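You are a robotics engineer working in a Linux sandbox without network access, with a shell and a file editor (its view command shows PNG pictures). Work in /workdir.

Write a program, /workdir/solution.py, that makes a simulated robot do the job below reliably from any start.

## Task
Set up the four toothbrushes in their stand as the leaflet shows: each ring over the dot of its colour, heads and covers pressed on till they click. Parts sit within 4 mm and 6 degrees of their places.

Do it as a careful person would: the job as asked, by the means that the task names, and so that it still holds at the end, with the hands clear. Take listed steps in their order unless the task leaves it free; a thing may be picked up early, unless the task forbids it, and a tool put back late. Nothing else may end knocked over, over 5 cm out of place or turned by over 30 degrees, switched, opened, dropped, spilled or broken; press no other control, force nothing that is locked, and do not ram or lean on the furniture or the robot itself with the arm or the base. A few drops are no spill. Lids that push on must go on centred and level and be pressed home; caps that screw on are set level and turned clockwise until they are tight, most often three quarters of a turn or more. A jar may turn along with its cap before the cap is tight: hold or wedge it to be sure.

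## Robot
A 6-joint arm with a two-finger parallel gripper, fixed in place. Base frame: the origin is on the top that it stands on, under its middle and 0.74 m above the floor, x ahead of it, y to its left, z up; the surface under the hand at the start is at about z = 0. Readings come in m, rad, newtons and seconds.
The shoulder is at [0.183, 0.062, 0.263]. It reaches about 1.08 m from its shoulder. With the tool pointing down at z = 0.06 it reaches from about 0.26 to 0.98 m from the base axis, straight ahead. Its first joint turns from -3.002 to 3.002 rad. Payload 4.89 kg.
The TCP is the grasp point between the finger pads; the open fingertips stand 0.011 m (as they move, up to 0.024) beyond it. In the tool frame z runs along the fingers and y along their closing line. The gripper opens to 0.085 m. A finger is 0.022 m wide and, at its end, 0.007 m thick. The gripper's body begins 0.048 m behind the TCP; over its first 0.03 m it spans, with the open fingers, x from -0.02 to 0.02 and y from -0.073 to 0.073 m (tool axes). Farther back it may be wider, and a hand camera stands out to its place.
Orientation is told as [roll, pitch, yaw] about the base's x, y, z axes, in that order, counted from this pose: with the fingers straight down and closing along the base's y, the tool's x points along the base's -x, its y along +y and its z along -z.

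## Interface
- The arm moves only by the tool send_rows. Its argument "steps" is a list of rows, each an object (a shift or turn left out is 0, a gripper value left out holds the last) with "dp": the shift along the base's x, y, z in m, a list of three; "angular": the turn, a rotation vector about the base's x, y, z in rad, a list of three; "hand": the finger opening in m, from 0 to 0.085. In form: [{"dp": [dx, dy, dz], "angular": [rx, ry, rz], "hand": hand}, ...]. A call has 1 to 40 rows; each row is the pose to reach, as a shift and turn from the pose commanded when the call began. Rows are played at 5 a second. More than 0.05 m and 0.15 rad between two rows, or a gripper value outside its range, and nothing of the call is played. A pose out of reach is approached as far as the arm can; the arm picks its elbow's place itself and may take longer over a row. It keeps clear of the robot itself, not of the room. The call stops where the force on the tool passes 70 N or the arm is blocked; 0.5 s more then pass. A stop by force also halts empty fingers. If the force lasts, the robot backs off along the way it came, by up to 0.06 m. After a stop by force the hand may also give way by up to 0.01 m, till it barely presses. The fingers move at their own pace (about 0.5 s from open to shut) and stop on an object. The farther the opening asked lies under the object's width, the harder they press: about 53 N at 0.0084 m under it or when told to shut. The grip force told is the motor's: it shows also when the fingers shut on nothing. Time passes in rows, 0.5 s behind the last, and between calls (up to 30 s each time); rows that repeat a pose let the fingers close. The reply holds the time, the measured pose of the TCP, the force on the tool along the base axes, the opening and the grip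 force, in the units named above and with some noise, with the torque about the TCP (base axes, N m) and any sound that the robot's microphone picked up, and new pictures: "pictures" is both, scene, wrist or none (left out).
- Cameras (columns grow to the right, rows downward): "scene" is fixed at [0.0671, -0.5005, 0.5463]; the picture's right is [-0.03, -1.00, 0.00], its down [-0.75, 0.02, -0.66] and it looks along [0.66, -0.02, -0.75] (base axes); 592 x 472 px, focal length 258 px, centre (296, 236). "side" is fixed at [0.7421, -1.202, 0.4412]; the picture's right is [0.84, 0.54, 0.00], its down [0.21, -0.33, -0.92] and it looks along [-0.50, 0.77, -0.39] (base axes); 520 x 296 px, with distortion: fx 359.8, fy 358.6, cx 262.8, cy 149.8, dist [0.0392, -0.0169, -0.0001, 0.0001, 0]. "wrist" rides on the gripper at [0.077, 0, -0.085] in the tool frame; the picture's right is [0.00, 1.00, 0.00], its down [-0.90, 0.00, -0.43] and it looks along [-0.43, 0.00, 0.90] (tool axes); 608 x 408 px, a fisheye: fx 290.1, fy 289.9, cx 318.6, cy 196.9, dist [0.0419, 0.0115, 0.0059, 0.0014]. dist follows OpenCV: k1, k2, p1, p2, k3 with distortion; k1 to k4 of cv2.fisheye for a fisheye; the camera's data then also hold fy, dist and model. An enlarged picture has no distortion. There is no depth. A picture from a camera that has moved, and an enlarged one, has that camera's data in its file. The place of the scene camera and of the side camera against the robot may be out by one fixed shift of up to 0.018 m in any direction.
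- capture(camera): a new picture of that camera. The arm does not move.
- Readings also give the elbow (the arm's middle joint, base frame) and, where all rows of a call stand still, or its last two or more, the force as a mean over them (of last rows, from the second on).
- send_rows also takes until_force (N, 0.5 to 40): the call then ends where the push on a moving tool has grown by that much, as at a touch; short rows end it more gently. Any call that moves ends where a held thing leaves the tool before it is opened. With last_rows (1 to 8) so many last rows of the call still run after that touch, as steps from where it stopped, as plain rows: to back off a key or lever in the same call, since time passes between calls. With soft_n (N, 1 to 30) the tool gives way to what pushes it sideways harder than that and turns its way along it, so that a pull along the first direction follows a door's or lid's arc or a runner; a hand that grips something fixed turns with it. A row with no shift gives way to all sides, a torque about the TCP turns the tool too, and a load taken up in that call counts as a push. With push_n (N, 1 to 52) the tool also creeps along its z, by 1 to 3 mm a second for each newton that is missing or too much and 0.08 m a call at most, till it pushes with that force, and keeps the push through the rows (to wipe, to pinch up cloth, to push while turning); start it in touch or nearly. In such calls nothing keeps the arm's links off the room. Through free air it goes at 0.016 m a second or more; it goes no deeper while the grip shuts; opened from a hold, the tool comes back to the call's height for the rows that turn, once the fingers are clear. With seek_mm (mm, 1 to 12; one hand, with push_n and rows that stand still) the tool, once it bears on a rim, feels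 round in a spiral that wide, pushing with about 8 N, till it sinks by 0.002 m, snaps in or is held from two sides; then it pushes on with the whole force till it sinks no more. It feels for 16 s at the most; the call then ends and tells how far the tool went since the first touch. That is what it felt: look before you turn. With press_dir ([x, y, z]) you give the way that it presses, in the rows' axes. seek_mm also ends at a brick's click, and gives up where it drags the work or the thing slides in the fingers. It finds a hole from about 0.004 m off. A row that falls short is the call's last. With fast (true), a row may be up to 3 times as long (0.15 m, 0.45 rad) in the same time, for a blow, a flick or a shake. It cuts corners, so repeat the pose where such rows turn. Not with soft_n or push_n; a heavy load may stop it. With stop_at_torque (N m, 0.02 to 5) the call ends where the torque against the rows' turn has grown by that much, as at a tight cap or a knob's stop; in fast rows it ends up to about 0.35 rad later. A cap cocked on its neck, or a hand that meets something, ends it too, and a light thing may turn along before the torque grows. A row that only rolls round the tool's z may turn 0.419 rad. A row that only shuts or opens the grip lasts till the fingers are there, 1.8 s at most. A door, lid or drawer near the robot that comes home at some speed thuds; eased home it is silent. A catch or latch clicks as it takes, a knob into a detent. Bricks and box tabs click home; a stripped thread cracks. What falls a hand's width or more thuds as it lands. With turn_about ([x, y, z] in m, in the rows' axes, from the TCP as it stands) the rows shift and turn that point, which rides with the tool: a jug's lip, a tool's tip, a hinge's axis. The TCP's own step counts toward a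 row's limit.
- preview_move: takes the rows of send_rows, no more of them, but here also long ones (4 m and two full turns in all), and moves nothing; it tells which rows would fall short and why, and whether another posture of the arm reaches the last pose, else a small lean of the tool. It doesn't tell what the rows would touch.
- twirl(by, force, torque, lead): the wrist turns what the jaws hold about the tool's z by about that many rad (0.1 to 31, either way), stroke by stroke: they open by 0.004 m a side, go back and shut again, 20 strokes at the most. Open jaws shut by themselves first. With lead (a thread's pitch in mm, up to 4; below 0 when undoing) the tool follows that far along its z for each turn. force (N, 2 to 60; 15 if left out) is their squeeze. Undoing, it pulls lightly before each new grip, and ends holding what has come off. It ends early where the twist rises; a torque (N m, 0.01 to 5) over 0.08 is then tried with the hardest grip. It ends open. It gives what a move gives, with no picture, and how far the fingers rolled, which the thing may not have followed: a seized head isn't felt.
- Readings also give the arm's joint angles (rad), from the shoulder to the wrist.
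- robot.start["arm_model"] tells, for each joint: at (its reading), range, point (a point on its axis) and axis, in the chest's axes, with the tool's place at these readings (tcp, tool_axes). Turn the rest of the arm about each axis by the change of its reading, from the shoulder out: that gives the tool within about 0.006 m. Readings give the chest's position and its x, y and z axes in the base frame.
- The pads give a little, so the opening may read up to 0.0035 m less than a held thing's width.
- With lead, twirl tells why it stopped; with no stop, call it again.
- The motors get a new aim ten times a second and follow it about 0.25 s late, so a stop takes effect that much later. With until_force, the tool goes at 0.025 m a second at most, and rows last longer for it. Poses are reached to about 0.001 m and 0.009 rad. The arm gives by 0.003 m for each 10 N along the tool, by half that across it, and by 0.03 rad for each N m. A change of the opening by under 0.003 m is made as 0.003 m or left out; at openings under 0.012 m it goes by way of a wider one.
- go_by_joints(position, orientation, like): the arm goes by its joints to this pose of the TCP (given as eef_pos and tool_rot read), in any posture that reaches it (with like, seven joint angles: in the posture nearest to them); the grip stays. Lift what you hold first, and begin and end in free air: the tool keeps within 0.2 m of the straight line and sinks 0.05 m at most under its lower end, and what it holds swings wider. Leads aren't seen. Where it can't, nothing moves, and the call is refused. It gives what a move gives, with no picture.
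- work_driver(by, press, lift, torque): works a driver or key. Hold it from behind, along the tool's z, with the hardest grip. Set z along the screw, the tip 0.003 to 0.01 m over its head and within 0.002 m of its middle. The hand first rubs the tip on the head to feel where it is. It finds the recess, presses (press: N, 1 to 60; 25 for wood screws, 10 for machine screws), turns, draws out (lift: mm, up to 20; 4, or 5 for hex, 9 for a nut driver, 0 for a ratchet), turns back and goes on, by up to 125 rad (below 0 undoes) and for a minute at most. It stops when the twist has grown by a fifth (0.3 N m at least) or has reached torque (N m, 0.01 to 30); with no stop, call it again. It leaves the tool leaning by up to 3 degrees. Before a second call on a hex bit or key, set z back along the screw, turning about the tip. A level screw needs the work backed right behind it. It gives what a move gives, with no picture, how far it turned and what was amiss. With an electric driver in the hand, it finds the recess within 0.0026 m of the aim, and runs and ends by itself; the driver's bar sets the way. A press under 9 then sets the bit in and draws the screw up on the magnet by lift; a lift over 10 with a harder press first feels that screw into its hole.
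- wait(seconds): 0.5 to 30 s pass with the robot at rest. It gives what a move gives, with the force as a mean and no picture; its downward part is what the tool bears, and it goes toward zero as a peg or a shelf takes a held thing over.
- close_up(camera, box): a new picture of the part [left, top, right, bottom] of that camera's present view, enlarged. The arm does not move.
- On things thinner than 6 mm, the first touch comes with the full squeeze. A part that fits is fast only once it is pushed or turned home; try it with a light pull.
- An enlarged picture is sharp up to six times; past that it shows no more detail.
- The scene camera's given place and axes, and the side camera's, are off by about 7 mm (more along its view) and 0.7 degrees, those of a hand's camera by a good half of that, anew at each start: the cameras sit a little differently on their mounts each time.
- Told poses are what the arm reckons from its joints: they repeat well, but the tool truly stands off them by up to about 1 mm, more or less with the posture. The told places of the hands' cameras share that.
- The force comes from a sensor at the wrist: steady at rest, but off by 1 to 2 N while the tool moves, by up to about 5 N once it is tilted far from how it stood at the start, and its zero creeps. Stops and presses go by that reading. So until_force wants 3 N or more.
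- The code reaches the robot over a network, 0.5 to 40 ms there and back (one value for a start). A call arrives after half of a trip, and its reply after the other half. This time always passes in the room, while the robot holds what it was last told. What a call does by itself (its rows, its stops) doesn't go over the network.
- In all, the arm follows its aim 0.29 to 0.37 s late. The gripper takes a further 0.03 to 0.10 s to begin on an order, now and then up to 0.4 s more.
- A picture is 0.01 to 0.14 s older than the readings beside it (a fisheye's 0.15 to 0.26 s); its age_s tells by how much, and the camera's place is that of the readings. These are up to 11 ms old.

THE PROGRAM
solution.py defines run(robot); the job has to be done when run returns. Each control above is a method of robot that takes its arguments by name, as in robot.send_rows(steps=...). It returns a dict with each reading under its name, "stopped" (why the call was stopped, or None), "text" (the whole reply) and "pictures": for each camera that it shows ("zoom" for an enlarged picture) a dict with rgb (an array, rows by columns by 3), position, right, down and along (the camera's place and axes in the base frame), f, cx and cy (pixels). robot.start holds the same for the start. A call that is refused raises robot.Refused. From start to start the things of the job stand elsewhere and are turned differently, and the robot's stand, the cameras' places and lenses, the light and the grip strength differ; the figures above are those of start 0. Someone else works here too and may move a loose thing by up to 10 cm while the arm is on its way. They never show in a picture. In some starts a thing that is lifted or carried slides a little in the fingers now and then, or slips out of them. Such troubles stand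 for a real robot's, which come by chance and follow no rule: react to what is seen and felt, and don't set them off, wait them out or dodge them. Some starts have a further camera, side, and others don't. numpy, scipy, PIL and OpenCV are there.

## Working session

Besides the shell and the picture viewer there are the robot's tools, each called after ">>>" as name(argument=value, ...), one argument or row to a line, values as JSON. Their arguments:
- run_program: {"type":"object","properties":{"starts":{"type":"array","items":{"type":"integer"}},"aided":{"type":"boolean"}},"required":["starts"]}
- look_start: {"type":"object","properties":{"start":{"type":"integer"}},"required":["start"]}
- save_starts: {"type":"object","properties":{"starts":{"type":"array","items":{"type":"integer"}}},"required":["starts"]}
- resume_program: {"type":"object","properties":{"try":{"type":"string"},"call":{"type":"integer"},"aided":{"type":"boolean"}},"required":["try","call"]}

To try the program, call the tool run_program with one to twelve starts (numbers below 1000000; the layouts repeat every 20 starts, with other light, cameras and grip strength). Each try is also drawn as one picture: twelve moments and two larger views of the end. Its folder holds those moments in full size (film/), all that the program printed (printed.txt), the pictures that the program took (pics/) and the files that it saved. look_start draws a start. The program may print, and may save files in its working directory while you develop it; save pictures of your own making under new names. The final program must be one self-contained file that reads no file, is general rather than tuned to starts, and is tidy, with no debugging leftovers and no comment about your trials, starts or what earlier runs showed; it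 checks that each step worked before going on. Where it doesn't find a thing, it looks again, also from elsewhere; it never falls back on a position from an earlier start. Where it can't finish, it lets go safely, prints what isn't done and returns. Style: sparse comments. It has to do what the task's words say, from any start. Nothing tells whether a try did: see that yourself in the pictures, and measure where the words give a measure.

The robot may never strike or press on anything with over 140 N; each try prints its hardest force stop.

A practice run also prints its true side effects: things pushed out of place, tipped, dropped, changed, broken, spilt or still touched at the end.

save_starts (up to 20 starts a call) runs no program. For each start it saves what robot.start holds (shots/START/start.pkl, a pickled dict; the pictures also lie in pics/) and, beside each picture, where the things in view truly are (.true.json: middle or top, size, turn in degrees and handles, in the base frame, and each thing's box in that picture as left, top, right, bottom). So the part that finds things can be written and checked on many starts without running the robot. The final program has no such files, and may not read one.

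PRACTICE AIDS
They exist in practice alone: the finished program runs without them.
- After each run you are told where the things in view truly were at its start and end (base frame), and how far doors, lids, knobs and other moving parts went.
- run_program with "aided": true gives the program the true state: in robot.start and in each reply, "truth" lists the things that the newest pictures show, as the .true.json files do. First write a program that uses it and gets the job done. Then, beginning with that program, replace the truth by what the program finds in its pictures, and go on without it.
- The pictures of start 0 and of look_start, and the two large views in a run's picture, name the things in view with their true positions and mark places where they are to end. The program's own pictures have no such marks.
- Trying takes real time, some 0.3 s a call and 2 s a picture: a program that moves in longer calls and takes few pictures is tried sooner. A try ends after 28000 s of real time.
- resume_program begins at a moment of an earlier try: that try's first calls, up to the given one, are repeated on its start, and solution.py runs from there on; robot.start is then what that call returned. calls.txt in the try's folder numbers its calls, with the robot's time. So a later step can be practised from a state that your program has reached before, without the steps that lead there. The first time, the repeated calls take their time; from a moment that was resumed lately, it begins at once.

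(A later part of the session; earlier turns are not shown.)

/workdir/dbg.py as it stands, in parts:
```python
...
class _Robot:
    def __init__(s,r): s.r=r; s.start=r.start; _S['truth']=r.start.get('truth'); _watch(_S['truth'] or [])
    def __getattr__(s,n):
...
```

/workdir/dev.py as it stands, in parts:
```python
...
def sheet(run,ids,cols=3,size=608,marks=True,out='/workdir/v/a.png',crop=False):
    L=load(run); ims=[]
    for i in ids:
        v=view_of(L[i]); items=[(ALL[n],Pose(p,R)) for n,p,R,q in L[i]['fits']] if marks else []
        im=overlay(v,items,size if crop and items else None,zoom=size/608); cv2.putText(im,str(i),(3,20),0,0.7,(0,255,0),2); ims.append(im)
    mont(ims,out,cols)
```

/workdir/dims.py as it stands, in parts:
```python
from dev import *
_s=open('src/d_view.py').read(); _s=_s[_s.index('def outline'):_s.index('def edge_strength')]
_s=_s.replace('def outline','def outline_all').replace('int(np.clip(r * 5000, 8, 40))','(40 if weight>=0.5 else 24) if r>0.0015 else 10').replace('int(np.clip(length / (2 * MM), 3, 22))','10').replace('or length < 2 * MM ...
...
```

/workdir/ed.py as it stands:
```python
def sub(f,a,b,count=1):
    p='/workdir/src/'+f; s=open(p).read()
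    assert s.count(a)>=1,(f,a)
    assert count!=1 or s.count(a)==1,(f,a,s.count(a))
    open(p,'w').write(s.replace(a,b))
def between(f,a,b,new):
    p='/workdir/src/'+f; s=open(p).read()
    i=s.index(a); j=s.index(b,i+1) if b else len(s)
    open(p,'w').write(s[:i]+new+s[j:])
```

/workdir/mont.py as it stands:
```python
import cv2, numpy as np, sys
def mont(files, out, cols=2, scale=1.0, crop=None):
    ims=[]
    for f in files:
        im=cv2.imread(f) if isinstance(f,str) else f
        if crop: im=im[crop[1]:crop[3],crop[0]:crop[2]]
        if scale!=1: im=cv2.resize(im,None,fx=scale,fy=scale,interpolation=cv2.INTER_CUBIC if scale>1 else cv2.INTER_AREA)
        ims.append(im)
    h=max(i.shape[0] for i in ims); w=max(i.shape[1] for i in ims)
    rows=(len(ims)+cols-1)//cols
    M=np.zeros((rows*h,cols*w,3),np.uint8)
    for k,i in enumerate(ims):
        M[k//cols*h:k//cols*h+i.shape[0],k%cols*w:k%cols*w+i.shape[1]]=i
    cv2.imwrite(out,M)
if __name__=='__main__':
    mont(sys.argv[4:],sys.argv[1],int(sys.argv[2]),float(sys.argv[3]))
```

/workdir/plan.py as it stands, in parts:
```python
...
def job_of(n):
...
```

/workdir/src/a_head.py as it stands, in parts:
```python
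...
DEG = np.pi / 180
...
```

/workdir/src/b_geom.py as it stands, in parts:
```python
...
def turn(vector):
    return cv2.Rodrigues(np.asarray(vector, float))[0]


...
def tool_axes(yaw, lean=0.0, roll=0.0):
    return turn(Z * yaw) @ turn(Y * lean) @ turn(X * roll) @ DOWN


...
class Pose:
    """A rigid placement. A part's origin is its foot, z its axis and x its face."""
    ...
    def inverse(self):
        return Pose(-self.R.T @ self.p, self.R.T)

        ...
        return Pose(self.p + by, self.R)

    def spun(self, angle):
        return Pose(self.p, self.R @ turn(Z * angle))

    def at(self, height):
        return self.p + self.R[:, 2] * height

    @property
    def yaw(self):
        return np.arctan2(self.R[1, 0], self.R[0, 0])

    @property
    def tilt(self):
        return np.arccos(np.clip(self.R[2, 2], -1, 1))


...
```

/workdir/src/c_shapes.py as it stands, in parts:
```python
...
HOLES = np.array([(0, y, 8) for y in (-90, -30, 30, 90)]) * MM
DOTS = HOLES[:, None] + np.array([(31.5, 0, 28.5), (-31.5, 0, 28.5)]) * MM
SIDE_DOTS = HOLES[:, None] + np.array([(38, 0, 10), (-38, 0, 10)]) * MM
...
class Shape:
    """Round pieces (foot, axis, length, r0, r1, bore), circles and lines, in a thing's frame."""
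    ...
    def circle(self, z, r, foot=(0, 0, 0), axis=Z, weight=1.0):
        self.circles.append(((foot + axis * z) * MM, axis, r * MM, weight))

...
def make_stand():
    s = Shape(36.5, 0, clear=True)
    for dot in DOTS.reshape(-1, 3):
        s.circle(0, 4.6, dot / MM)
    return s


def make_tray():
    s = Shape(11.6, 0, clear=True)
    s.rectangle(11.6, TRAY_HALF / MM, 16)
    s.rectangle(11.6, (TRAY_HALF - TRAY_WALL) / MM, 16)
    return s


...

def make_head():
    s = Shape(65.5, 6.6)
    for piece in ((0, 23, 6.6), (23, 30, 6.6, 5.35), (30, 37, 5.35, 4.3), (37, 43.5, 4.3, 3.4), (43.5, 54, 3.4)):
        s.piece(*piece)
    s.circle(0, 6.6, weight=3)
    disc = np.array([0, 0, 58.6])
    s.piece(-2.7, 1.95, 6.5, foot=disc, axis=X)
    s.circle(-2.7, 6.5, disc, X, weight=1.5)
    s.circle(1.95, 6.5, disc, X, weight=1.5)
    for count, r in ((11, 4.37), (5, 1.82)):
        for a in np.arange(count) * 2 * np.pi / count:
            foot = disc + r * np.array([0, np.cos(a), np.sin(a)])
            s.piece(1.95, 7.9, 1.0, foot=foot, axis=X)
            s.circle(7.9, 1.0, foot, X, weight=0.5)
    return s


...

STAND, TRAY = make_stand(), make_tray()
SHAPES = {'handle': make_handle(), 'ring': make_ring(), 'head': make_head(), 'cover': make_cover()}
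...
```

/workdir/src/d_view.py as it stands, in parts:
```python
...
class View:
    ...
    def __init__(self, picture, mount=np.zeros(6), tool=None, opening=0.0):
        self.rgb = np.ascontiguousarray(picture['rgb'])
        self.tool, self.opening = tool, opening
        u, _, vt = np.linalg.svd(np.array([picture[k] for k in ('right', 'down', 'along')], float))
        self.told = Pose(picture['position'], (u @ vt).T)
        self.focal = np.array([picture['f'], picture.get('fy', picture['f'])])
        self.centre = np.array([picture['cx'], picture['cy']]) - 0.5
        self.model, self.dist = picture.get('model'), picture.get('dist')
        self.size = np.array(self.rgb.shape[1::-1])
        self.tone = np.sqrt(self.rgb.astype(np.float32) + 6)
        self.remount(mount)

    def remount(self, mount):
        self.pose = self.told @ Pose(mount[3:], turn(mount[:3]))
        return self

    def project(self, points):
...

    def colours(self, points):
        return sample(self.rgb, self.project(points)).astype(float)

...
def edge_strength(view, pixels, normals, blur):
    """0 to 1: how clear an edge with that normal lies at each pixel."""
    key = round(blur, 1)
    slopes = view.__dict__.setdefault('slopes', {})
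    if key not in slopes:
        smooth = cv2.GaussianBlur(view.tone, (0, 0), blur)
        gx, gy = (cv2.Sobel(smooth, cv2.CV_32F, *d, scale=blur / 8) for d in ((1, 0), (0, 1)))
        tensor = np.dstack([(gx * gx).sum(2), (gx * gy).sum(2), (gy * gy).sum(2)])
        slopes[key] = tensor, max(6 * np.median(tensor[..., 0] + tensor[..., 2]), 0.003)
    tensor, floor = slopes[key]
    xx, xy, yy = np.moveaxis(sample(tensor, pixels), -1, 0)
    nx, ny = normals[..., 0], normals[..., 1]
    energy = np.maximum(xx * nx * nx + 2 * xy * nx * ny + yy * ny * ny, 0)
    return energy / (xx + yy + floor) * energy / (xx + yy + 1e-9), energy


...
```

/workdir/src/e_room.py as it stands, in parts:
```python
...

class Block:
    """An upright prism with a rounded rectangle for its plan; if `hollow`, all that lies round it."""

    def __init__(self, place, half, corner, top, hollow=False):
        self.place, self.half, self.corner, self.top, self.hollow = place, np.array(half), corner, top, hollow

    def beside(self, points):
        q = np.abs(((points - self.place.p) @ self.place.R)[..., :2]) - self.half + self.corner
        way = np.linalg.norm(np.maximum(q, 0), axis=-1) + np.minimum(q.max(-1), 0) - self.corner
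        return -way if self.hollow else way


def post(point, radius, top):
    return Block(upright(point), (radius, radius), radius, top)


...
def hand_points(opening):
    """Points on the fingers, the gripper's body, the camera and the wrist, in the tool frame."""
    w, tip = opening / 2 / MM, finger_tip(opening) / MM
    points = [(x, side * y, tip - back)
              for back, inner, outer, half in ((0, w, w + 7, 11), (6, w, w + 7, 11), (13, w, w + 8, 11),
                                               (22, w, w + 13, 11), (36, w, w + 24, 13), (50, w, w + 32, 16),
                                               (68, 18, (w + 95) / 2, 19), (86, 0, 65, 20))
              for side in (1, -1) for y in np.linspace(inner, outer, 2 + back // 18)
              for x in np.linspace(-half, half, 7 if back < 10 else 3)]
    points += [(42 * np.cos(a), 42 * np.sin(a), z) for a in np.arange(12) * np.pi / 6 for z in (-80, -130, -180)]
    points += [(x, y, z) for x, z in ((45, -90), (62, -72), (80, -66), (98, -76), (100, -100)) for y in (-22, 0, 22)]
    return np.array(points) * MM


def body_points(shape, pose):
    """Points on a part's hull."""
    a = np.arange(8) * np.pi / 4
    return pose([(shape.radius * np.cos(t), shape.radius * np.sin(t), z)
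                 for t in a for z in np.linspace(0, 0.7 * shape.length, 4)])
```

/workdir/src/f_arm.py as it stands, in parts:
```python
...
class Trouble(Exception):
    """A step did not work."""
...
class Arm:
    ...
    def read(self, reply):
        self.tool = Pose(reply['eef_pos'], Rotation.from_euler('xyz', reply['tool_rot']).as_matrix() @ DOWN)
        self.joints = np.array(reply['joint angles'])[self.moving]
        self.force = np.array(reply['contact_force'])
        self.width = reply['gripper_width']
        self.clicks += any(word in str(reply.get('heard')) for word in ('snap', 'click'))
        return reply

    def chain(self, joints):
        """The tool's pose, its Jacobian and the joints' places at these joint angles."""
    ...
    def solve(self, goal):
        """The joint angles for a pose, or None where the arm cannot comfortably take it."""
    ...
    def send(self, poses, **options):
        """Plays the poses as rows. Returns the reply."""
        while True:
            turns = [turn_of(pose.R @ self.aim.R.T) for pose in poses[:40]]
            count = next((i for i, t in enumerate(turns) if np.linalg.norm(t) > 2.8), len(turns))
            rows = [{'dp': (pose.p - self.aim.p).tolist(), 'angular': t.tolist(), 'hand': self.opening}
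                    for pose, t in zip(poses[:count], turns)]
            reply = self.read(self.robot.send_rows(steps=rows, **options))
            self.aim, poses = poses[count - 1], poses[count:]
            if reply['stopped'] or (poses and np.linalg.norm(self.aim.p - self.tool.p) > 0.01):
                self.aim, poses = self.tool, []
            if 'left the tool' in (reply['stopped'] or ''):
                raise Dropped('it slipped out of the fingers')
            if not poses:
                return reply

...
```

```bash
cd /workdir; for s in 1 2 3 6; do echo == $s; grep -E 'mount|DROP|LOST|FAILED|NEW|fit (tray|cover|head)|left the' runs/020_start$s/trace.txt | cut -c1-230; done | head -150
```

```text
== 1
  4    mount [-0.2  0.1  0. ] [0.  0.  0.1] [ 240.7 -543.2  -14.2] yaw -16.8 tilt 0.0
  6    mount [-0.3  0.1  0.1] [-3.7 -1.3 -0.5] [ 236.8 -542.4  -14.2] yaw -16.8 tilt 0.0
  8    mount [-0.3  0.2  0.1] [ -3.5   3.4 -12. ] [ 237.2 -541.8   -1.7] yaw -16.9 tilt 0.0
 10    mount [0.  0.1 0.2] [ -3.5   4.9 -12.2] [ 237.1 -541.9   -1.3] yaw -16.9 tilt 0.0
 12    mount [0.  0.1 0.3] [ -3.4   4.8 -12.1] [ 237.1 -541.8   -1.4] yaw -17.0 tilt 0.0
 15    fit tray [ 234.9 -257.5   -0. ] yaw -6.2 tilt 0.0 share 0.43 
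 15    fit tray [ 237.3 -257.8   -0. ] yaw -6.1 tilt 0.0 share 0.47 
 16    fit tray [ 238.2 -258.9    0. ] yaw -6.1 tilt 0.0 share 0.56 
 18    fit tray [ 233.6 -840.    -0. ] yaw 0.3 tilt 0.0 share 0.44 
 18    fit tray [ 233.6 -840.    -0. ] yaw 0.4 tilt 0.0 share 0.44 
 19    fit tray [ 232.8 -838.6   -0. ] yaw 0.3 tilt 0.0 share 0.53 
 29     fit cover [ 190.9 -343.4    4.4] yaw -6.1 tilt 0.1 share 0.71 | err [-0.1 -0.4  0.4] yaw -0.1 (tilt 0)
 33  NEW travel cover [ 191. -342.  213.] 83.0 0
 34  NEW travel cover [ 300. -499.  213.] 83.0 0
 34  DROP cover [ 300.1 -499.4  170. ]
 35  NEW travel cover [ 339. -509.   13.] 73.0 90
 38  LOST [{'name': 'travel cover', 'centre': [0.338, -0.511, 0.013], 'size': [0.026, 0.026, 0.086], 'yaw': 73.0, 'tilt': 90, 'foot_top_z': [-0.001, 0.026]}]
 44     fit head [ 266.  -351.4    3.4] yaw -5.8 tilt 0.1 share 0.79 | err [-2.   0.6 -0.8] yaw 0.2 (tilt 0)
 48  NEW sonic brush head [ 268. -352.  203.] 84.0 0
 49  NEW sonic brush head [ 253. -479.  203.] 84.0 0
 49  DROP head [ 252.2 -478.2  170. ]
 50  NEW sonic brush head [ 252. -478.   69.] 82.0 0
 54  LOST [{'name': 'sonic brush head', 'centre': [0.252, -0.478, 0.069], 'size': [0.013, 0.015, 0.066], 'yaw': 82.0, 'tilt': 0, 'foot_top_z': [0.036, 0.102]}]
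 64  NEW green marker ring [ 273. -750.  174.] 90.0 1
 65  NEW green marker ring [ 261. -660.  174.] 90.0 1
 65  DROP ring [ 260.1 -660.9  170. ]
 66  NEW green marker ring [ 261. -662.    4.] 90.0 0
 70  LOST [{'name': 'green marker ring', 'centre': [0.261, -0.662, 0.004], 'size': [0.019, 0.018, 0.009], 'yaw': 90.0, 'tilt': 0, 'foot_top_z': [0.0, 0.009]}]
 80  NEW toothbrush handle [ 197. -750.  133.] 90.0 0
 81  NEW toothbrush handle [ 284. -588.  133.] 90.0 0
 81  DROP handle [ 284. -588.   60.]
 82  NEW toothbrush handle [ 284. -589.   74.] 90.0 0
 86  LOST [{'name': 'toothbrush handle', 'centre': [0.284, -0.588, 0.074], 'size': [0.027, 0.027, 0.147], 'yaw': 90.0, 'tilt': 0, 'foot_top_z': [0.0, 0.147]}]
 93     fit cover [ 197.6 -283.3    4.4] yaw -6.1 tilt 0.1 share 0.64 | err [-0.4 -0.4  0.4] yaw -0.1 (tilt 0)
 97  NEW travel cover [ 197. -283.  213.] 83.0 0
 98  NEW travel cover [ 284. -408.  213.] 83.0 0
 98  DROP cover [ 283.1 -407.4  170. ]
 99  NEW travel cover [ 334. -401.   13.] 97.0 90
102  LOST [{'name': 'travel cover', 'centre': [0.338, -0.511, 0.013], 'size': [0.026, 0.026, 0.086], 'yaw': 73.0, 'tilt': 90, 'foot_top_z': [-0.001, 0.026]}, {'name': 'travel cover', 'centre': [0.334, -0.401, 0.013], 'size': [0.02
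108     fit head [ 273.3 -291.8    4.9] yaw -5.9 tilt 0.2 share 0.77 | err [-0.6  0.2  0.6] yaw 0.1 (tilt 0)
112  NEW sonic brush head [ 274. -292.  202.] 84.0 0
113  NEW sonic brush head [ 283. -464.  201.] 84.0 0
113  DROP head [ 282.6 -463.9  170. ]
114  NEW sonic brush head [ 283. -463.   69.] 83.0 0
118  LOST [{'name': 'sonic brush head', 'centre': [0.252, -0.478, 0.069], 'size': [0.013, 0.015, 0.066], 'yaw': 82.0, 'tilt': 0, 'foot_top_z': [0.036, 0.102]}, {'name': 'sonic brush head', 'centre': [0.283, -0.463, 0.069], 'size':
165     fit cover [ 203.6 -223.5    4.4] yaw -6.1 tilt 0.1 share 0.73 | err [-0.3 -0.4  0.4] yaw -0.1 (tilt 0)
169  NEW travel cover [ 203. -222.  212.] 84.0 0
170  NEW travel cover [ 277. -363.  213.] 84.0 0
170  DROP cover [ 277.3 -363.4  170. ]
171  NEW travel cover [ 277. -363.   47.] 77.0 1
175  LOST [{'name': 'travel cover', 'centre': [0.338, -0.511, 0.013], 'size': [0.026, 0.026, 0.086], 'yaw': 73.0, 'tilt': 90, 'foot_top_z': [-0.001, 0.026]}, {'name': 'travel cover', 'centre': [0.334, -0.401, 0.013], 'size': [0.02
== 2
  4    mount [-0.1 -0.  -0. ] [0. 0. 0.] [ 329.4 -578.3   -0.2] yaw -94.2 tilt 0.0
  6    mount [-0.1 -0.  -0. ] [-0.8 -0.5 -0.2] [ 328.6 -578.    -0.1] yaw -94.2 tilt 0.0
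  8    mount [-0.1  0.  -0.1] [-1.1 -0.5  0.1] [ 328.5 -578.    -0.5] yaw -94.0 tilt 0.0
 10    mount [-0.1  0.1 -0.3] [-1.1 -0.8  0. ] [ 328.5 -578.    -0.6] yaw -93.9 tilt 0.0
 12    mount [-0.1  0.1 -0.2] [-1.3 -0.8  0.1] [ 328.5 -578.    -0.6] yaw -94.0 tilt 0.0
 15    fit tray [ 335.1 -210.1   -0. ] yaw 0.0 tilt 0.0 share 0.50 
 15    fit tray [ 335.1 -210.1   -0. ] yaw 0.0 tilt 0.0 share 0.49 
 16    fit tray [ 336.  -210.8   -0. ] yaw -0.2 tilt 0.0 share 0.48 
 18    fit tray [ 334.9 -790.4   -0. ] yaw -0.2 tilt 0.0 share 0.51 
 18    fit tray [ 320.1 -649.2    0. ] yaw 10.8 tilt 0.0 share 0.10 
 18    fit tray [ 334.9 -790.4   -0. ] yaw -0.2 tilt 0.0 share 0.51 
 19    fit tray [ 334.5 -790.9    0. ] yaw -0.2 tilt 0.0 share 0.49 
 29     fit cover [ 297.1 -299.8    4.4] yaw -0.2 tilt 0.1 share 0.80 | err [0.  0.3 0.4] yaw -0.2 (tilt 0)
 33  NEW travel cover [ 297. -300.  213.] 90.0 0
 34  NEW travel cover [ 325. -448.  213.] 90.0 0
 34  DROP cover [ 324.8 -447.7  170. ]
 35  NEW travel cover [ 325. -448.   43.] 82.0 0
 38  LOST [{'name': 'travel cover', 'centre': [0.325, -0.448, 0.043], 'size': [0.026, 0.026, 0.086], 'yaw': 82.0, 'tilt': 0, 'foot_top_z': [0.0, 0.087]}]
 44     fit head [ 373.2 -299.8    3.9] yaw -0.1 tilt 0.0 share 0.80 | err [-0.8  0.2 -0.3] yaw -0.1 (tilt 0)
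 48  NEW sonic brush head [ 374. -300.  203.] 90.0 0
 49  NEW sonic brush head [ 401. -405.  203.] 90.0 0
 49  DROP head [ 400.3 -404.9  170. ]
 50  NEW sonic brush head [ 402. -405.   33.] 91.0 0
 54  LOST [{'name': 'sonic brush head', 'centre': [0.402, -0.405, 0.033], 'size': [0.013, 0.015, 0.066], 'yaw': 91.0, 'tilt': 0, 'foot_top_z': [0.0, 0.066]}]
 64  NEW green marker ring [ 373. -700.  173.] 90.0 0
 65  NEW green marker ring [ 417. -659.  175.] 90.0 0
 65  DROP ring [ 417.5 -659.6  170. ]
 66  NEW green marker ring [ 444. -666.    4.] 39.0 180
 70  LOST [{'name': 'green marker ring', 'centre': [0.444, -0.666, 0.004], 'size': [0.019, 0.018, 0.009], 'yaw': 39.0, 'tilt': 180, 'foot_top_z': [0.0, 0.009]}]
 80  NEW toothbrush handle [ 297. -700.  133.] 90.0 0
 81  NEW toothbrush handle [ 338. -643.  133.] 90.0 0
 81  DROP handle [ 338.4 -642.9   60. ]
 82  NEW toothbrush handle [ 338. -643.   74.] 90.0 1
 86  LOST [{'name': 'toothbrush handle', 'centre': [0.338, -0.642, 0.074], 'size': [0.027, 0.027, 0.147], 'yaw': 90.0, 'tilt': 0, 'foot_top_z': [0.0, 0.147]}]
 92     fit cover [ 297.3 -239.6    4.4] yaw -0.2 tilt 0.1 share 0.78 | err [0.2 0.4 0.4] yaw -0.2 (tilt 0)
 96  NEW travel cover [ 297. -239.  212.] 90.0 0
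 97  NEW travel cover [ 364. -424.  213.] 90.0 0
 97  DROP cover [ 364.3 -424.1  170. ]
 98  NEW travel cover [ 364. -424.   43.] 82.0 1
101  LOST [{'name': 'travel cover', 'centre': [0.325, -0.448, 0.043], 'size': [0.026, 0.026, 0.086], 'yaw': 82.0, 'tilt': 0, 'foot_top_z': [0.0, 0.087]}, {'name': 'travel cover', 'centre': [0.364, -0.424, 0.043], 'size': [0.026, 0
107     fit head [ 373.1 -239.5    3.4] yaw 0.0 tilt 0.1 share 0.84 | err [-0.9  0.5 -0.8] yaw 0.0 (tilt 0)
111  NEW sonic brush head [ 374. -240.  203.] 90.0 0
112  NEW sonic brush head [ 409. -367.  203.] 90.0 0
112  DROP head [ 408.1 -366.5  170. ]
113  NEW sonic brush head [ 409. -367.   33.] 90.0 0
117  LOST [{'name': 'sonic brush head', 'centre': [0.402, -0.405, 0.033], 'size': [0.013, 0.015, 0.066], 'yaw': 91.0, 'tilt': 0, 'foot_top_z': [0.0, 0.066]}, {'name': 'sonic brush head', 'centre': [0.409, -0.367, 0.033], 'size': [
124     fit cover [ 297.1 -179.4    4.4] yaw -0.2 tilt 0.1 share 0.80 | err [0.1 0.6 0.4] yaw -0.2 (tilt 0)
128  NEW travel cover [ 296. -179.  213.] 90.0 0
129  NEW travel cover [ 365. -283.  213.] 90.0 0
129  DROP cover [ 364.2 -282.3  170. ]
130  NEW travel cover [ 365. -282.   47.] 82.0 0
133  LOST [{'name': 'travel cover', 'centre': [0.325, -0.448, 0.043], 'size': [0.026, 0.026, 0.086], 'yaw': 82.0, 'tilt': 0, 'foot_top_z': [0.0, 0.087]}, {'name': 'travel cover', 'centre': [0.364, -0.424, 0.043], 'size': [0.026, 0
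== 3
  4    mount [ 0.2 -0.2 -0.1] [-0. -0.  0.] [ 356.2 -539.1   -4.7] yaw 84.4 tilt 0.0
  6    mount [ 0.3 -0.2 -0.1] [0.8 0.5 0.4] [ 357.3 -539.1   -5. ] yaw 84.4 tilt 0.0
  8    mount [ 0.3 -0.4  0.1] [ 1.7  2.1 -3.2] [ 357.4 -538.9   -1.1] yaw 84.1 tilt 0.0
 10    mount [ 0.3 -0.5  0.3] [ 1.9  2.  -3.2] [ 357.5 -538.9   -1.1] yaw 83.9 tilt 0.0
 12    mount [ 0.3 -0.5  0.4] [ 2.   2.1 -3.3] [ 357.6 -538.9   -1. ] yaw 83.8 tilt 0.0
 15    fit tray [ 334.9 -207.7   -0. ] yaw 0.1 tilt 0.0 share 0.52 
 15    fit tray [ 334.9 -210.3   -0. ] yaw 0.1 tilt 0.0 share 0.56 
 16    fit tray [ 334.4 -210.7    0. ] yaw 0.1 tilt 0.0 share 0.57 
 18    fit tray [ 336.3 -755.3   -0. ] yaw 7.0 tilt 0.0 share 0.49 
 18    fit tray [ 349.2 -858.2   -0. ] yaw 7.1 tilt 0.0 share 0.21 
 18    fit tray [ 336.4 -755.3   -0. ] yaw 7.0 tilt 0.0 share 0.50 
 19    fit tray [ 335.8 -754.6    0. ] yaw 7.1 tilt 0.0 share 0.57 
 29     fit cover [ 297.7 -299.4    4.4] yaw 0.1 tilt 0.1 share 0.73 | err [0.8 0.6 0.4] yaw 0.1 (tilt 0)
 33  NEW travel cover [ 297. -299.  213.] 89.0 0
 34  NEW travel cover [ 382. -429.  213.] 89.0 0
 34  DROP cover [ 383.5 -427.7  170. ]
 35  NEW travel cover [ 321. -405.   13.] 65.0 90
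 38  LOST [{'name': 'travel cover', 'centre': [0.321, -0.406, 0.013], 'size': [0.026, 0.026, 0.086], 'yaw': 65.0, 'tilt': 90, 'foot_top_z': [-0.001, 0.026]}]
 44     fit head [ 373.6 -299.8    3.9] yaw -0.2 tilt 0.3 share 0.79 | err [-0.2  0.1 -0.4] yaw -0.2 (tilt 0)
 48  NEW sonic brush head [ 373. -300.  203.] 90.0 0
 49  NEW sonic brush head [ 432. -460.  203.] 90.0 0
 49  DROP head [ 431.7 -459.7  170. ]
 50  NEW sonic brush head [ 433. -460.   33.] 91.0 1
 54  LOST [{'name': 'sonic brush head', 'centre': [0.432, -0.46, 0.033], 'size': [0.013, 0.015, 0.066], 'yaw': 91.0, 'tilt': 0, 'foot_top_z': [0.0, 0.066]}]
 64  NEW green marker ring [ 363. -661.  174.] 97.0 0
 65  NEW green marker ring [ 371. -610.  174.] 97.0 0
 65  DROP ring [ 371.7 -609.   170. ]
 66  NEW green marker ring [ 369. -593.    4.] 96.0 0
 70  LOST [{'name': 'green marker ring', 'centre': [0.369, -0.593, 0.004], 'size': [0.019, 0.018, 0.009], 'yaw': 96.0, 'tilt': 0, 'foot_top_z': [0.0, 0.009]}]
 80  NEW toothbrush handle [ 288. -671.  133.] 97.0 0
 81  NEW toothbrush handle [ 332. -605.  132.] 97.0 0
 81  DROP handle [ 332.4 -605.3   60. ]
 82  NEW toothbrush handle [ 332. -609.   74.] 97.0 1
 86  LOST [{'name': 'toothbrush handle', 'centre': [0.332, -0.607, 0.074], 'size': [0.027, 0.027, 0.147], 'yaw': 97.0, 'tilt': 0, 'foot_top_z': [0.0, 0.147]}]
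 92     fit cover [ 297.7 -239.5    4.4] yaw 0.1 tilt 0.1 share 0.74 | err [0.8 0.5 0.4] yaw 0.1 (tilt 0)
 96  NEW travel cover [ 297. -240.  214.] 87.0 0
 97  NEW travel cover [ 308. -280.  213.] 87.0 0
 97  DROP cover [ 308.7 -279.3  170. ]
 98  NEW travel cover [ 308. -280.   47.] 80.0 0
101  LOST [{'name': 'travel cover', 'centre': [0.321, -0.406, 0.013], 'size': [0.026, 0.026, 0.086], 'yaw': 65.0, 'tilt': 90, 'foot_top_z': [-0.001, 0.026]}, {'name': 'travel cover', 'centre': [0.308, -0.28, 0.047], 'size': [0.026
107     fit head [ 373.2 -239.9    3.4] yaw -0.2 tilt 0.2 share 0.82 | err [-0.7 -0.  -0.8] yaw -0.2 (tilt 0)
111  NEW sonic brush head [ 374. -240.  203.] 90.0 0
112  NEW sonic brush head [ 384. -296.  203.] 90.0 0
112  DROP head [ 383.9 -295.3  170. ]
```

```bash
cd /workdir && for s in 1 3 6; do echo == $s; grep -E -A9 'LOST' runs/020_start$s/trace.txt | grep -E 'LOST|picture' | cut -c1-60 | tr '\n' ' '; done; grep LOST runs/020_start6/trace.txt | cut -c1-600; python3 -c "
from dev import *
sheet('020_start1',[15,16,17,42,43,44],cols=3,size=608,marks=False)"
```

```text
== 1
 38  LOST [{'name': 'travel cover', 'centre': [0.338, -0.511  40  picture 16  42  picture 17  54  LOST [{'name': 'sonic brush head', 'centre': [0.252, -0  56  picture 20  58  picture 21  70  LOST [{'name': 'green marker ring', 'centre': [0.261, -  72  picture 24  74  picture 25  86  LOST [{'name': 'toothbrush handle', 'centre': [0.284, -  88  picture 28  90  picture 29 102  LOST [{'name': 'travel cover', 'centre': [0.338, -0.511 104  picture 32 106  picture 33 118  LOST [{'name': 'sonic brush head', 'centre': [0.252, -0 120  picture 36 122  picture 37 175  LOST [{'name': 'travel cover', 'centre': [0.338, -0.511 177  picture 40 179  picture 41 181  picture 42 183  picture 43 == 3
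 38  LOST [{'name': 'travel cover', 'centre': [0.321, -0.406  40  picture 16  42  picture 17  54  LOST [{'name': 'sonic brush head', 'centre': [0.432, -0  56  picture 20  58  picture 21  70  LOST [{'name': 'green marker ring', 'centre': [0.369, -  72  picture 24  74  picture 25  86  LOST [{'name': 'toothbrush handle', 'centre': [0.332, -  88  picture 28  90  picture 29 101  LOST [{'name': 'travel cover', 'centre': [0.321, -0.406 103  picture 32 105  picture 33 117  LOST [{'name': 'sonic brush head', 'centre': [0.432, -0 119  picture 36 121  picture 37 133  LOST [{'name': 'travel cover', 'centre': [0.321, -0.406 135  picture 40 137  picture 41 139  picture 42 141  picture 43 == 6
 38  LOST [{'name': 'travel cover', 'centre': [0.643, -0.522  40  picture 16  42  picture 17  54  LOST [{'name': 'sonic brush head', 'centre': [0.389, -0  56  picture 20  58  picture 21  70  LOST [{'name': 'green marker ring', 'centre': [0.399, -  72  picture 24  74  picture 25  86  LOST [{'name': 'toothbrush handle', 'centre': [0.125, -  88  picture 28  91  picture 29 102  LOST [{'name': 'travel cover', 'centre': [0.643, -0.522 104  picture 32 106  picture 33 118  LOST [{'name': 'sonic brush head', 'centre': [0.389, -0 120  picture 36 122  picture 37 133  LOST [{'name': 'travel cover', 'centre': [0.643, -0.522 135  picture 40 137  picture 41 139  picture 42 141  picture 43  38  LOST [{'name': 'travel cover', 'centre': [0.643, -0.522, 0.013], 'size': [0.026, 0.026, 0.086], 'yaw': 145.0, 'tilt': 90, 'foot_top_z': [-0.006, 0.031]}]
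 54  LOST [{'name': 'sonic brush head', 'centre': [0.389, -0.436, 0.033], 'size': [0.013, 0.015, 0.066], 'yaw': 91.0, 'tilt': 0, 'foot_top_z': [0.0, 0.066]}]
 70  LOST [{'name': 'green marker ring', 'centre': [0.399, -0.691, 0.004], 'size': [0.019, 0.018, 0.009], 'yaw': 90.0, 'tilt': 0, 'foot_top_z': [0.0, 0.009]}]
 86  LOST [{'name': 'toothbrush handle', 'centre': [0.125, -0.667, 0.014], 'size': [0.027, 0.027, 0.147], 'yaw': 173.0, 'tilt': 90, 'foot_top_z': [-0.005, 0.033]}]
102  LOST [{'name': 'travel cover', 'centre': [0.643, -0.522, 0.013], 'size': [0.026, 0.026, 0.086], 'yaw': 145.0, 'tilt': 90, 'foot_top_z': [-0.006, 0.031]}, {'name': 'travel cover', 'centre': [0.325, -0.326, 0.047], 'size': [0.026, 0.026, 0.086], 'yaw': 81.0, 'tilt': 0, 'foot_top_z': [0.004, 0.091]}]
118  LOST [{'name': 'sonic brush head', 'centre': [0.389, -0.436, 0.033], 'size': [0.013, 0.015, 0.066], 'yaw': 91.0, 'tilt': 0, 'foot_top_z': [0.0, 0.066]}, {'name': 'sonic brush head', 'centre': [0.366, -0.344, 0.037], 'size': [0.013, 0.015, 0.066], 'yaw': 90.0, 'tilt': 0, 'foot_top_z': [0.004, 0.07]}]
133  LOST [{'name': 'travel cover', 'centre': [0.643, -0.522, 0.013], 'size': [0.026, 0.026, 0.086], 'yaw': 145.0, 'tilt': 90, 'foot_top_z': [-0.006, 0.031]}, {'name': 'travel cover', 'centre': [0.325, -0.326, 0.047], 'size': [0.026, 0.026, 0.086], 'yaw': 81.0, 'tilt': 0, 'foot_top_z': [0.004, 0.091]}, {'name': 'travel cover', 'centre': [0.341, -0.444, 0.043], 'size': [0.026, 0.026, 0.086], 'yaw': 83.0, 'tilt': 0, 'foot_top_z': [0.0, 0.087]}]
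```

View /workdir/v/a.png

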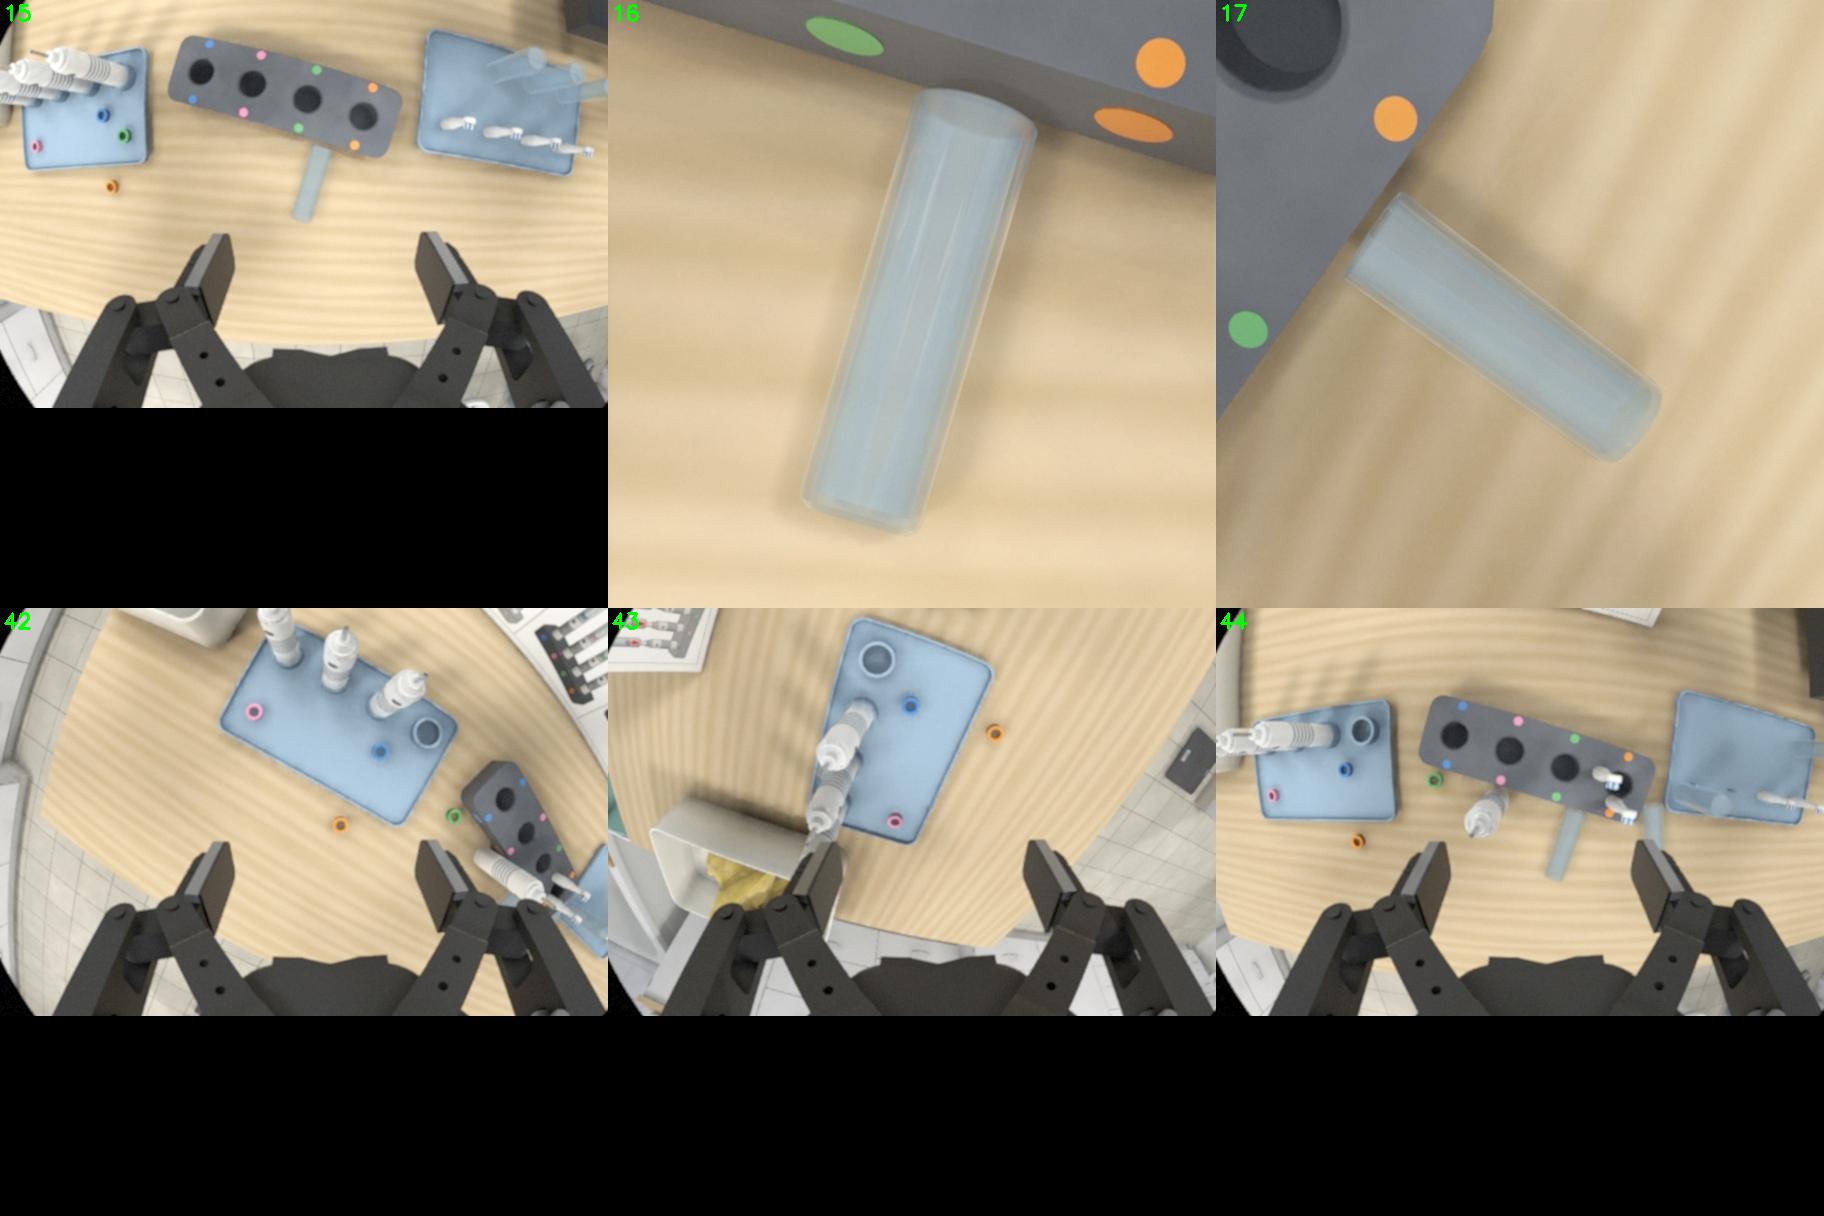

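```bash
cd /workdir && cat plan.py | head -40; python3 - <<'E'
from plan import *
j=job_of(0); a=j.arm
for yaw,lean in ((0,0),(-1,55),(-1,-55),(0.57,55),(0.57,-55),(2.14,55),(2.14,-35)):
    g=Pose((0.42,-0.55,0.02),tool_axes(yaw,lean*DEG)); q=a.solve(g)
    print(yaw,lean,q)
    if q is not None:
        t,_,p=a.chain(q); print((p*1000).round(), (t.inverse()(p[3:])*1000).round())
E
```

```text
from dev import *
import json,sys,time
class Fake:
    def __init__(s,n): s.start=pickle.load(open(f'/workdir/shots/{n}/start.pkl','rb'))
    def preview_move(s,steps): return {'text':'ok'}
def job_of(n):
    j=Job(Fake(n)); T={}
    for cam in ('scene','wrist','side'):
        try:
            for t in json.load(open(f'/workdir/shots/{n}/pics/000_{cam}.true.json'))['things']: T[(t['name'],*t['centre'])]=t
        except FileNotFoundError: pass
    T=list(T.values()); get=lambda k:[t for t in T if k in t['name']]
    st=get('stand')[0]; j.stand=upright(np.array(st['centre'])*(1,1,0),(st['yaw']-90)*DEG)
    j.dots={c:tint(np.array(v)) for c,v in COLOURS.items()}
    for k,x in (('handle',0.038),('head',-0.038)):
        f=upright(np.mean([t['centre'] for t in get(k)],0)*(1,1,0),(get(k)[0]['yaw']-90)*DEG); j.trays.append(f.shifted(f.R[:,0]*x))
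    j.parts=[Part(name,tray@upright(slot)) for name,tray,row in (('handle',j.trays[0],BACK_ROW),('head',j.trays[1],FRONT_ROW),('cover',j.trays[1],BACK_ROW)) for slot in row]
    for c in COLOURS:
        p=np.array(get(c)[0]['centre']); j.parts.append(Part('ring',upright([*p[:2],j.floor(p)],j.trays[0].yaw),c))
    j.furnish(); return j
if __name__=='__main__':
  for n in map(int,sys.argv[1:]) if sys.argv[1:] else range(20):
    j=job_of(n); out=[]
    for name in KINDS:
        for place,colour in enumerate(j.dots):
            free=[p for p in j.parts if p.name==name and p.place is None and p.colour in (None,colour)]
            part=min(free,key=lambda p:np.linalg.norm(p.pose.p-j.stand.p)); goal=j.home(part,place)
            try:
                g=j.plan_grip(part,goal); a=tool_angles(g.R)/DEG
                s='%s%d:%d/%d/%d r%.0f'%(name[0].upper() if name=='handle' else name[0],place,round(a[0]),round(a[1]),round(g.inverse()(Z*(part.kind.low+part.kind.high)/2)[0]*1000),min(99,j.room([part.pose@g],part,part.pose)[0]*1000))
                j.held,j.in_hand=part,g.inverse()
                if not part.kind.faced: goal=goal.spun(j.best_turn(part,goal))
                s+=',%.0f'%min(99,j.room([goal@g],part,goal)[0]*1000)
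            except Trouble as e: s='%s%d:FAIL(%s)'%(name,place,str(e)[:12])
            out.append(s); j.held=None; part.pose,part.place=j.home(part,place),place
    print(n,' '.join(out))
0 0 [-1.2   0.77  1.69  2.46  1.57 -1.2 ]
[[  60.    0.  263.]
 [ 188.   50.  263.]
 [ 175. -274.  567.]
 [ 265. -503.  262.]
 [ 383. -457.  262.]
 [ 420. -550.  162.]] [[ 155.   47. -242.]
 [  37.   93. -242.]
 [   0.    0. -142.]]
-1 55 [-1.15  1.34  0.54  0.93  1.69 -0.09]
[[  60.    0.  263.]
 [ 186.   56.  263.]
 [ 235. -375.  360.]
 [ 388. -716.  240.]
 [ 504. -664.  240.]
 [ 483. -648.  102.]] [[ 110. -117. -226.]
 [ 100.    9. -242.]
 [   0.    0. -142.]]
-1 -55 [-1.28  1.06  2.06  4.06  1.34 -0.17]
[[  60.    0.  263.]
 [ 192.   39.  263.]
 [ 172. -354.  470.]
 [ 174. -363.   78.]
 [ 296. -327.   78.]
 [ 357. -452.  101.]] [[ 119. -105. -271.]
 [  99.   17. -242.]
 [   0.    0. -142.]]
0.57 55 [-0.9   0.99  1.55  2.39  2.52 -1.39]
[[  60.    0.  263.]
 [ 168.   86.  263.]
 [ 287. -272.  497.]
 [ 426. -445.  174.]
 [ 525. -366.  174.]
 [ 518. -487.  102.]] [[  91.   85. -139.]
 [  18.   98. -242.]
 [   0.    0. -142.]]
0.57 -55 [-1.48  0.93  1.53  1.87  0.76 -2.31]
[[  60.    0.  263.]
 [ 197.   12.  263.]
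 [  97. -338.  518.]
 [ 119. -585.  214.]
 [ 246. -574.  214.]
 [ 322. -613.  101.]] [[  -3.  133. -334.]
 [ -67.   74. -242.]
 [   0.    0. -142.]]
2.14 55 [-1.28  1.06  2.06  4.06  1.34  2.98]
[[  60.    0.  263.]
 [ 192.   39.  263.]
 [ 172. -354.  470.]
 [ 175. -363.   78.]
 [ 296. -327.   78.]
 [ 357. -452.  102.]] [[-119.  106. -271.]
 [ -99.  -16. -242.]
 [   0.    0. -142.]]
2.14 -35 None
```

```bash
cd /workdir && cp -r src src_v1 && cat > e2.py <<'E'
from ed import *
# ---- shapes
sub('c_shapes.py','''def make_head():
    s = Shape(65.5, 6.6)
    for piece in ((0, 23, 6.6), (23, 30, 6.6, 5.35), (30, 37, 5.35, 4.3), (37, 43.5, 4.3, 3.4), (43.5, 54, 3.4)):
        s.piece(*piece)
    s.circle(0, 6.6, weight=3)
    disc''','''def make_stem():
    """As much of a head as looks the same from all sides."""
    s = Shape(65.5, 6.6)
    for piece in ((0, 23, 6.6), (23, 30, 6.6, 5.35), (30, 37, 5.35, 4.3), (37, 43.5, 4.3, 3.4), (43.5, 54, 3.4)):
        s.piece(*piece)
    s.circle(0, 6.6, weight=3)
    return s


def make_head():
    s, disc''')
sub('c_shapes.py',"s, disc = np.array([0, 0, 58.6])","s, disc = make_stem(), np.array([0, 0, 58.6])")
sub('c_shapes.py',"STAND, TRAY = make_stand(), make_tray()","STAND, TRAY, STEM = make_stand(), make_tray(), make_stem()")
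sub('c_shapes.py',"Shape(36.5, 0,","Shape(36, 0,")
sub('c_shapes.py',"(31.5, 0, 28.5), (-31.5, 0, 28.5)","(31.5, 0, 28.2), (-31.5, 0, 28.2)")
sub('b_geom.py','''    @property
    def yaw''','''    def swung(self, pivot, vector):
        R = turn(vector)
        return Pose(pivot + R @ (self.p - pivot), R @ self.R)

    @property
    def yaw''')
# ---- view
sub('d_view.py',"        self.remount(mount)\n","        self.heed, self.slopes = np.ones(self.rgb.shape[:2], np.float32), {}\n        self.remount(mount)\n")
sub('d_view.py','''    def colours(self''','''    def overlook(self, points):
        """From now on, edges within the hull of these points do not count."""
        hull = cv2.convexHull(self.project(points).round().astype(np.int32))
        cv2.fillConvexPoly(self.heed, hull, 0)
        cv2.polylines(self.heed, [hull], True, 0, 4)
        self.slopes.clear()

    def colours(self''')
between('d_view.py',"    key = round(blur, 1)","    xx, xy, yy =",'''    blur = round(blur, 1)
    if blur not in view.slopes:
        smooth = cv2.GaussianBlur(view.tone, (0, 0), blur)
        gx, gy = (cv2.Sobel(smooth, cv2.CV_32F, *d, scale=blur / 8) for d in ((1, 0), (0, 1)))
        tensor = np.dstack([(gx * gx).sum(2), (gx * gy).sum(2), (gy * gy).sum(2)])
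        view.slopes[blur] = tensor * view.heed[..., None], max(6 * np.median(tensor[..., 0] + tensor[..., 2]), 0.003)
    tensor, floor = view.slopes[blur]
''')
# ---- room
between('e_room.py','class Block','def post','''class Block:
    """An upright prism with a rounded rectangle for its plan; with `wall`, only a wall that thick."""

    def __init__(self, place, half, corner, top, wall=None):
        self.place, self.half, self.corner, self.top, self.wall = place, np.array(half), corner, top, wall

    def beside(self, points):
        q = np.abs(((points - self.place.p) @ self.place.R)[..., :2]) - self.half + self.corner
        way = np.linalg.norm(np.maximum(q, 0), axis=-1) + np.minimum(q.max(-1), 0) - self.corner
        return np.maximum(way, -way - self.wall) if self.wall else way


''')
sub('e_room.py',"(68, 18, (w + 95) / 2, 19)","(70, 0, (w + 95) / 2, 19)")
sub('e_room.py',"np.linspace(inner, outer, 2 + back // 18)","np.linspace(inner, outer, 4 if back < 10 else 2 + back // 18)")
sub('e_room.py',"np.linspace(0, 0.7 * shape.length, 4)","np.linspace(0, shape.length, 5)")
sub('f_arm.py','''            reply = self.read(self.robot.send_rows(steps=rows, **options))
''','''            try:
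                reply = self.read(self.robot.send_rows(steps=rows, **options))
            except self.robot.Refused as refusal:
                raise Trouble('the arm refused a move') from refusal
''')
E
python3 e2.py && sed -i 's/def __init__(s,r): s.r=r;/def __init__(s,r): s.Refused=r.Refused; s.r=r;/' dbg.py && sed -n '/def plan_grip/,/def pick/p' src/h_job.py | head -5
```

```text
    def plan_grip(self, part, goal):
        """The best way to hold the part, as the tool's pose in the part's frame."""
        kind, tip = part.kind, finger_tip(part.kind.width)
        line = np.linspace(kind.low, kind.high, 12)[:, None] * Z
        grips, costs = [], []
```

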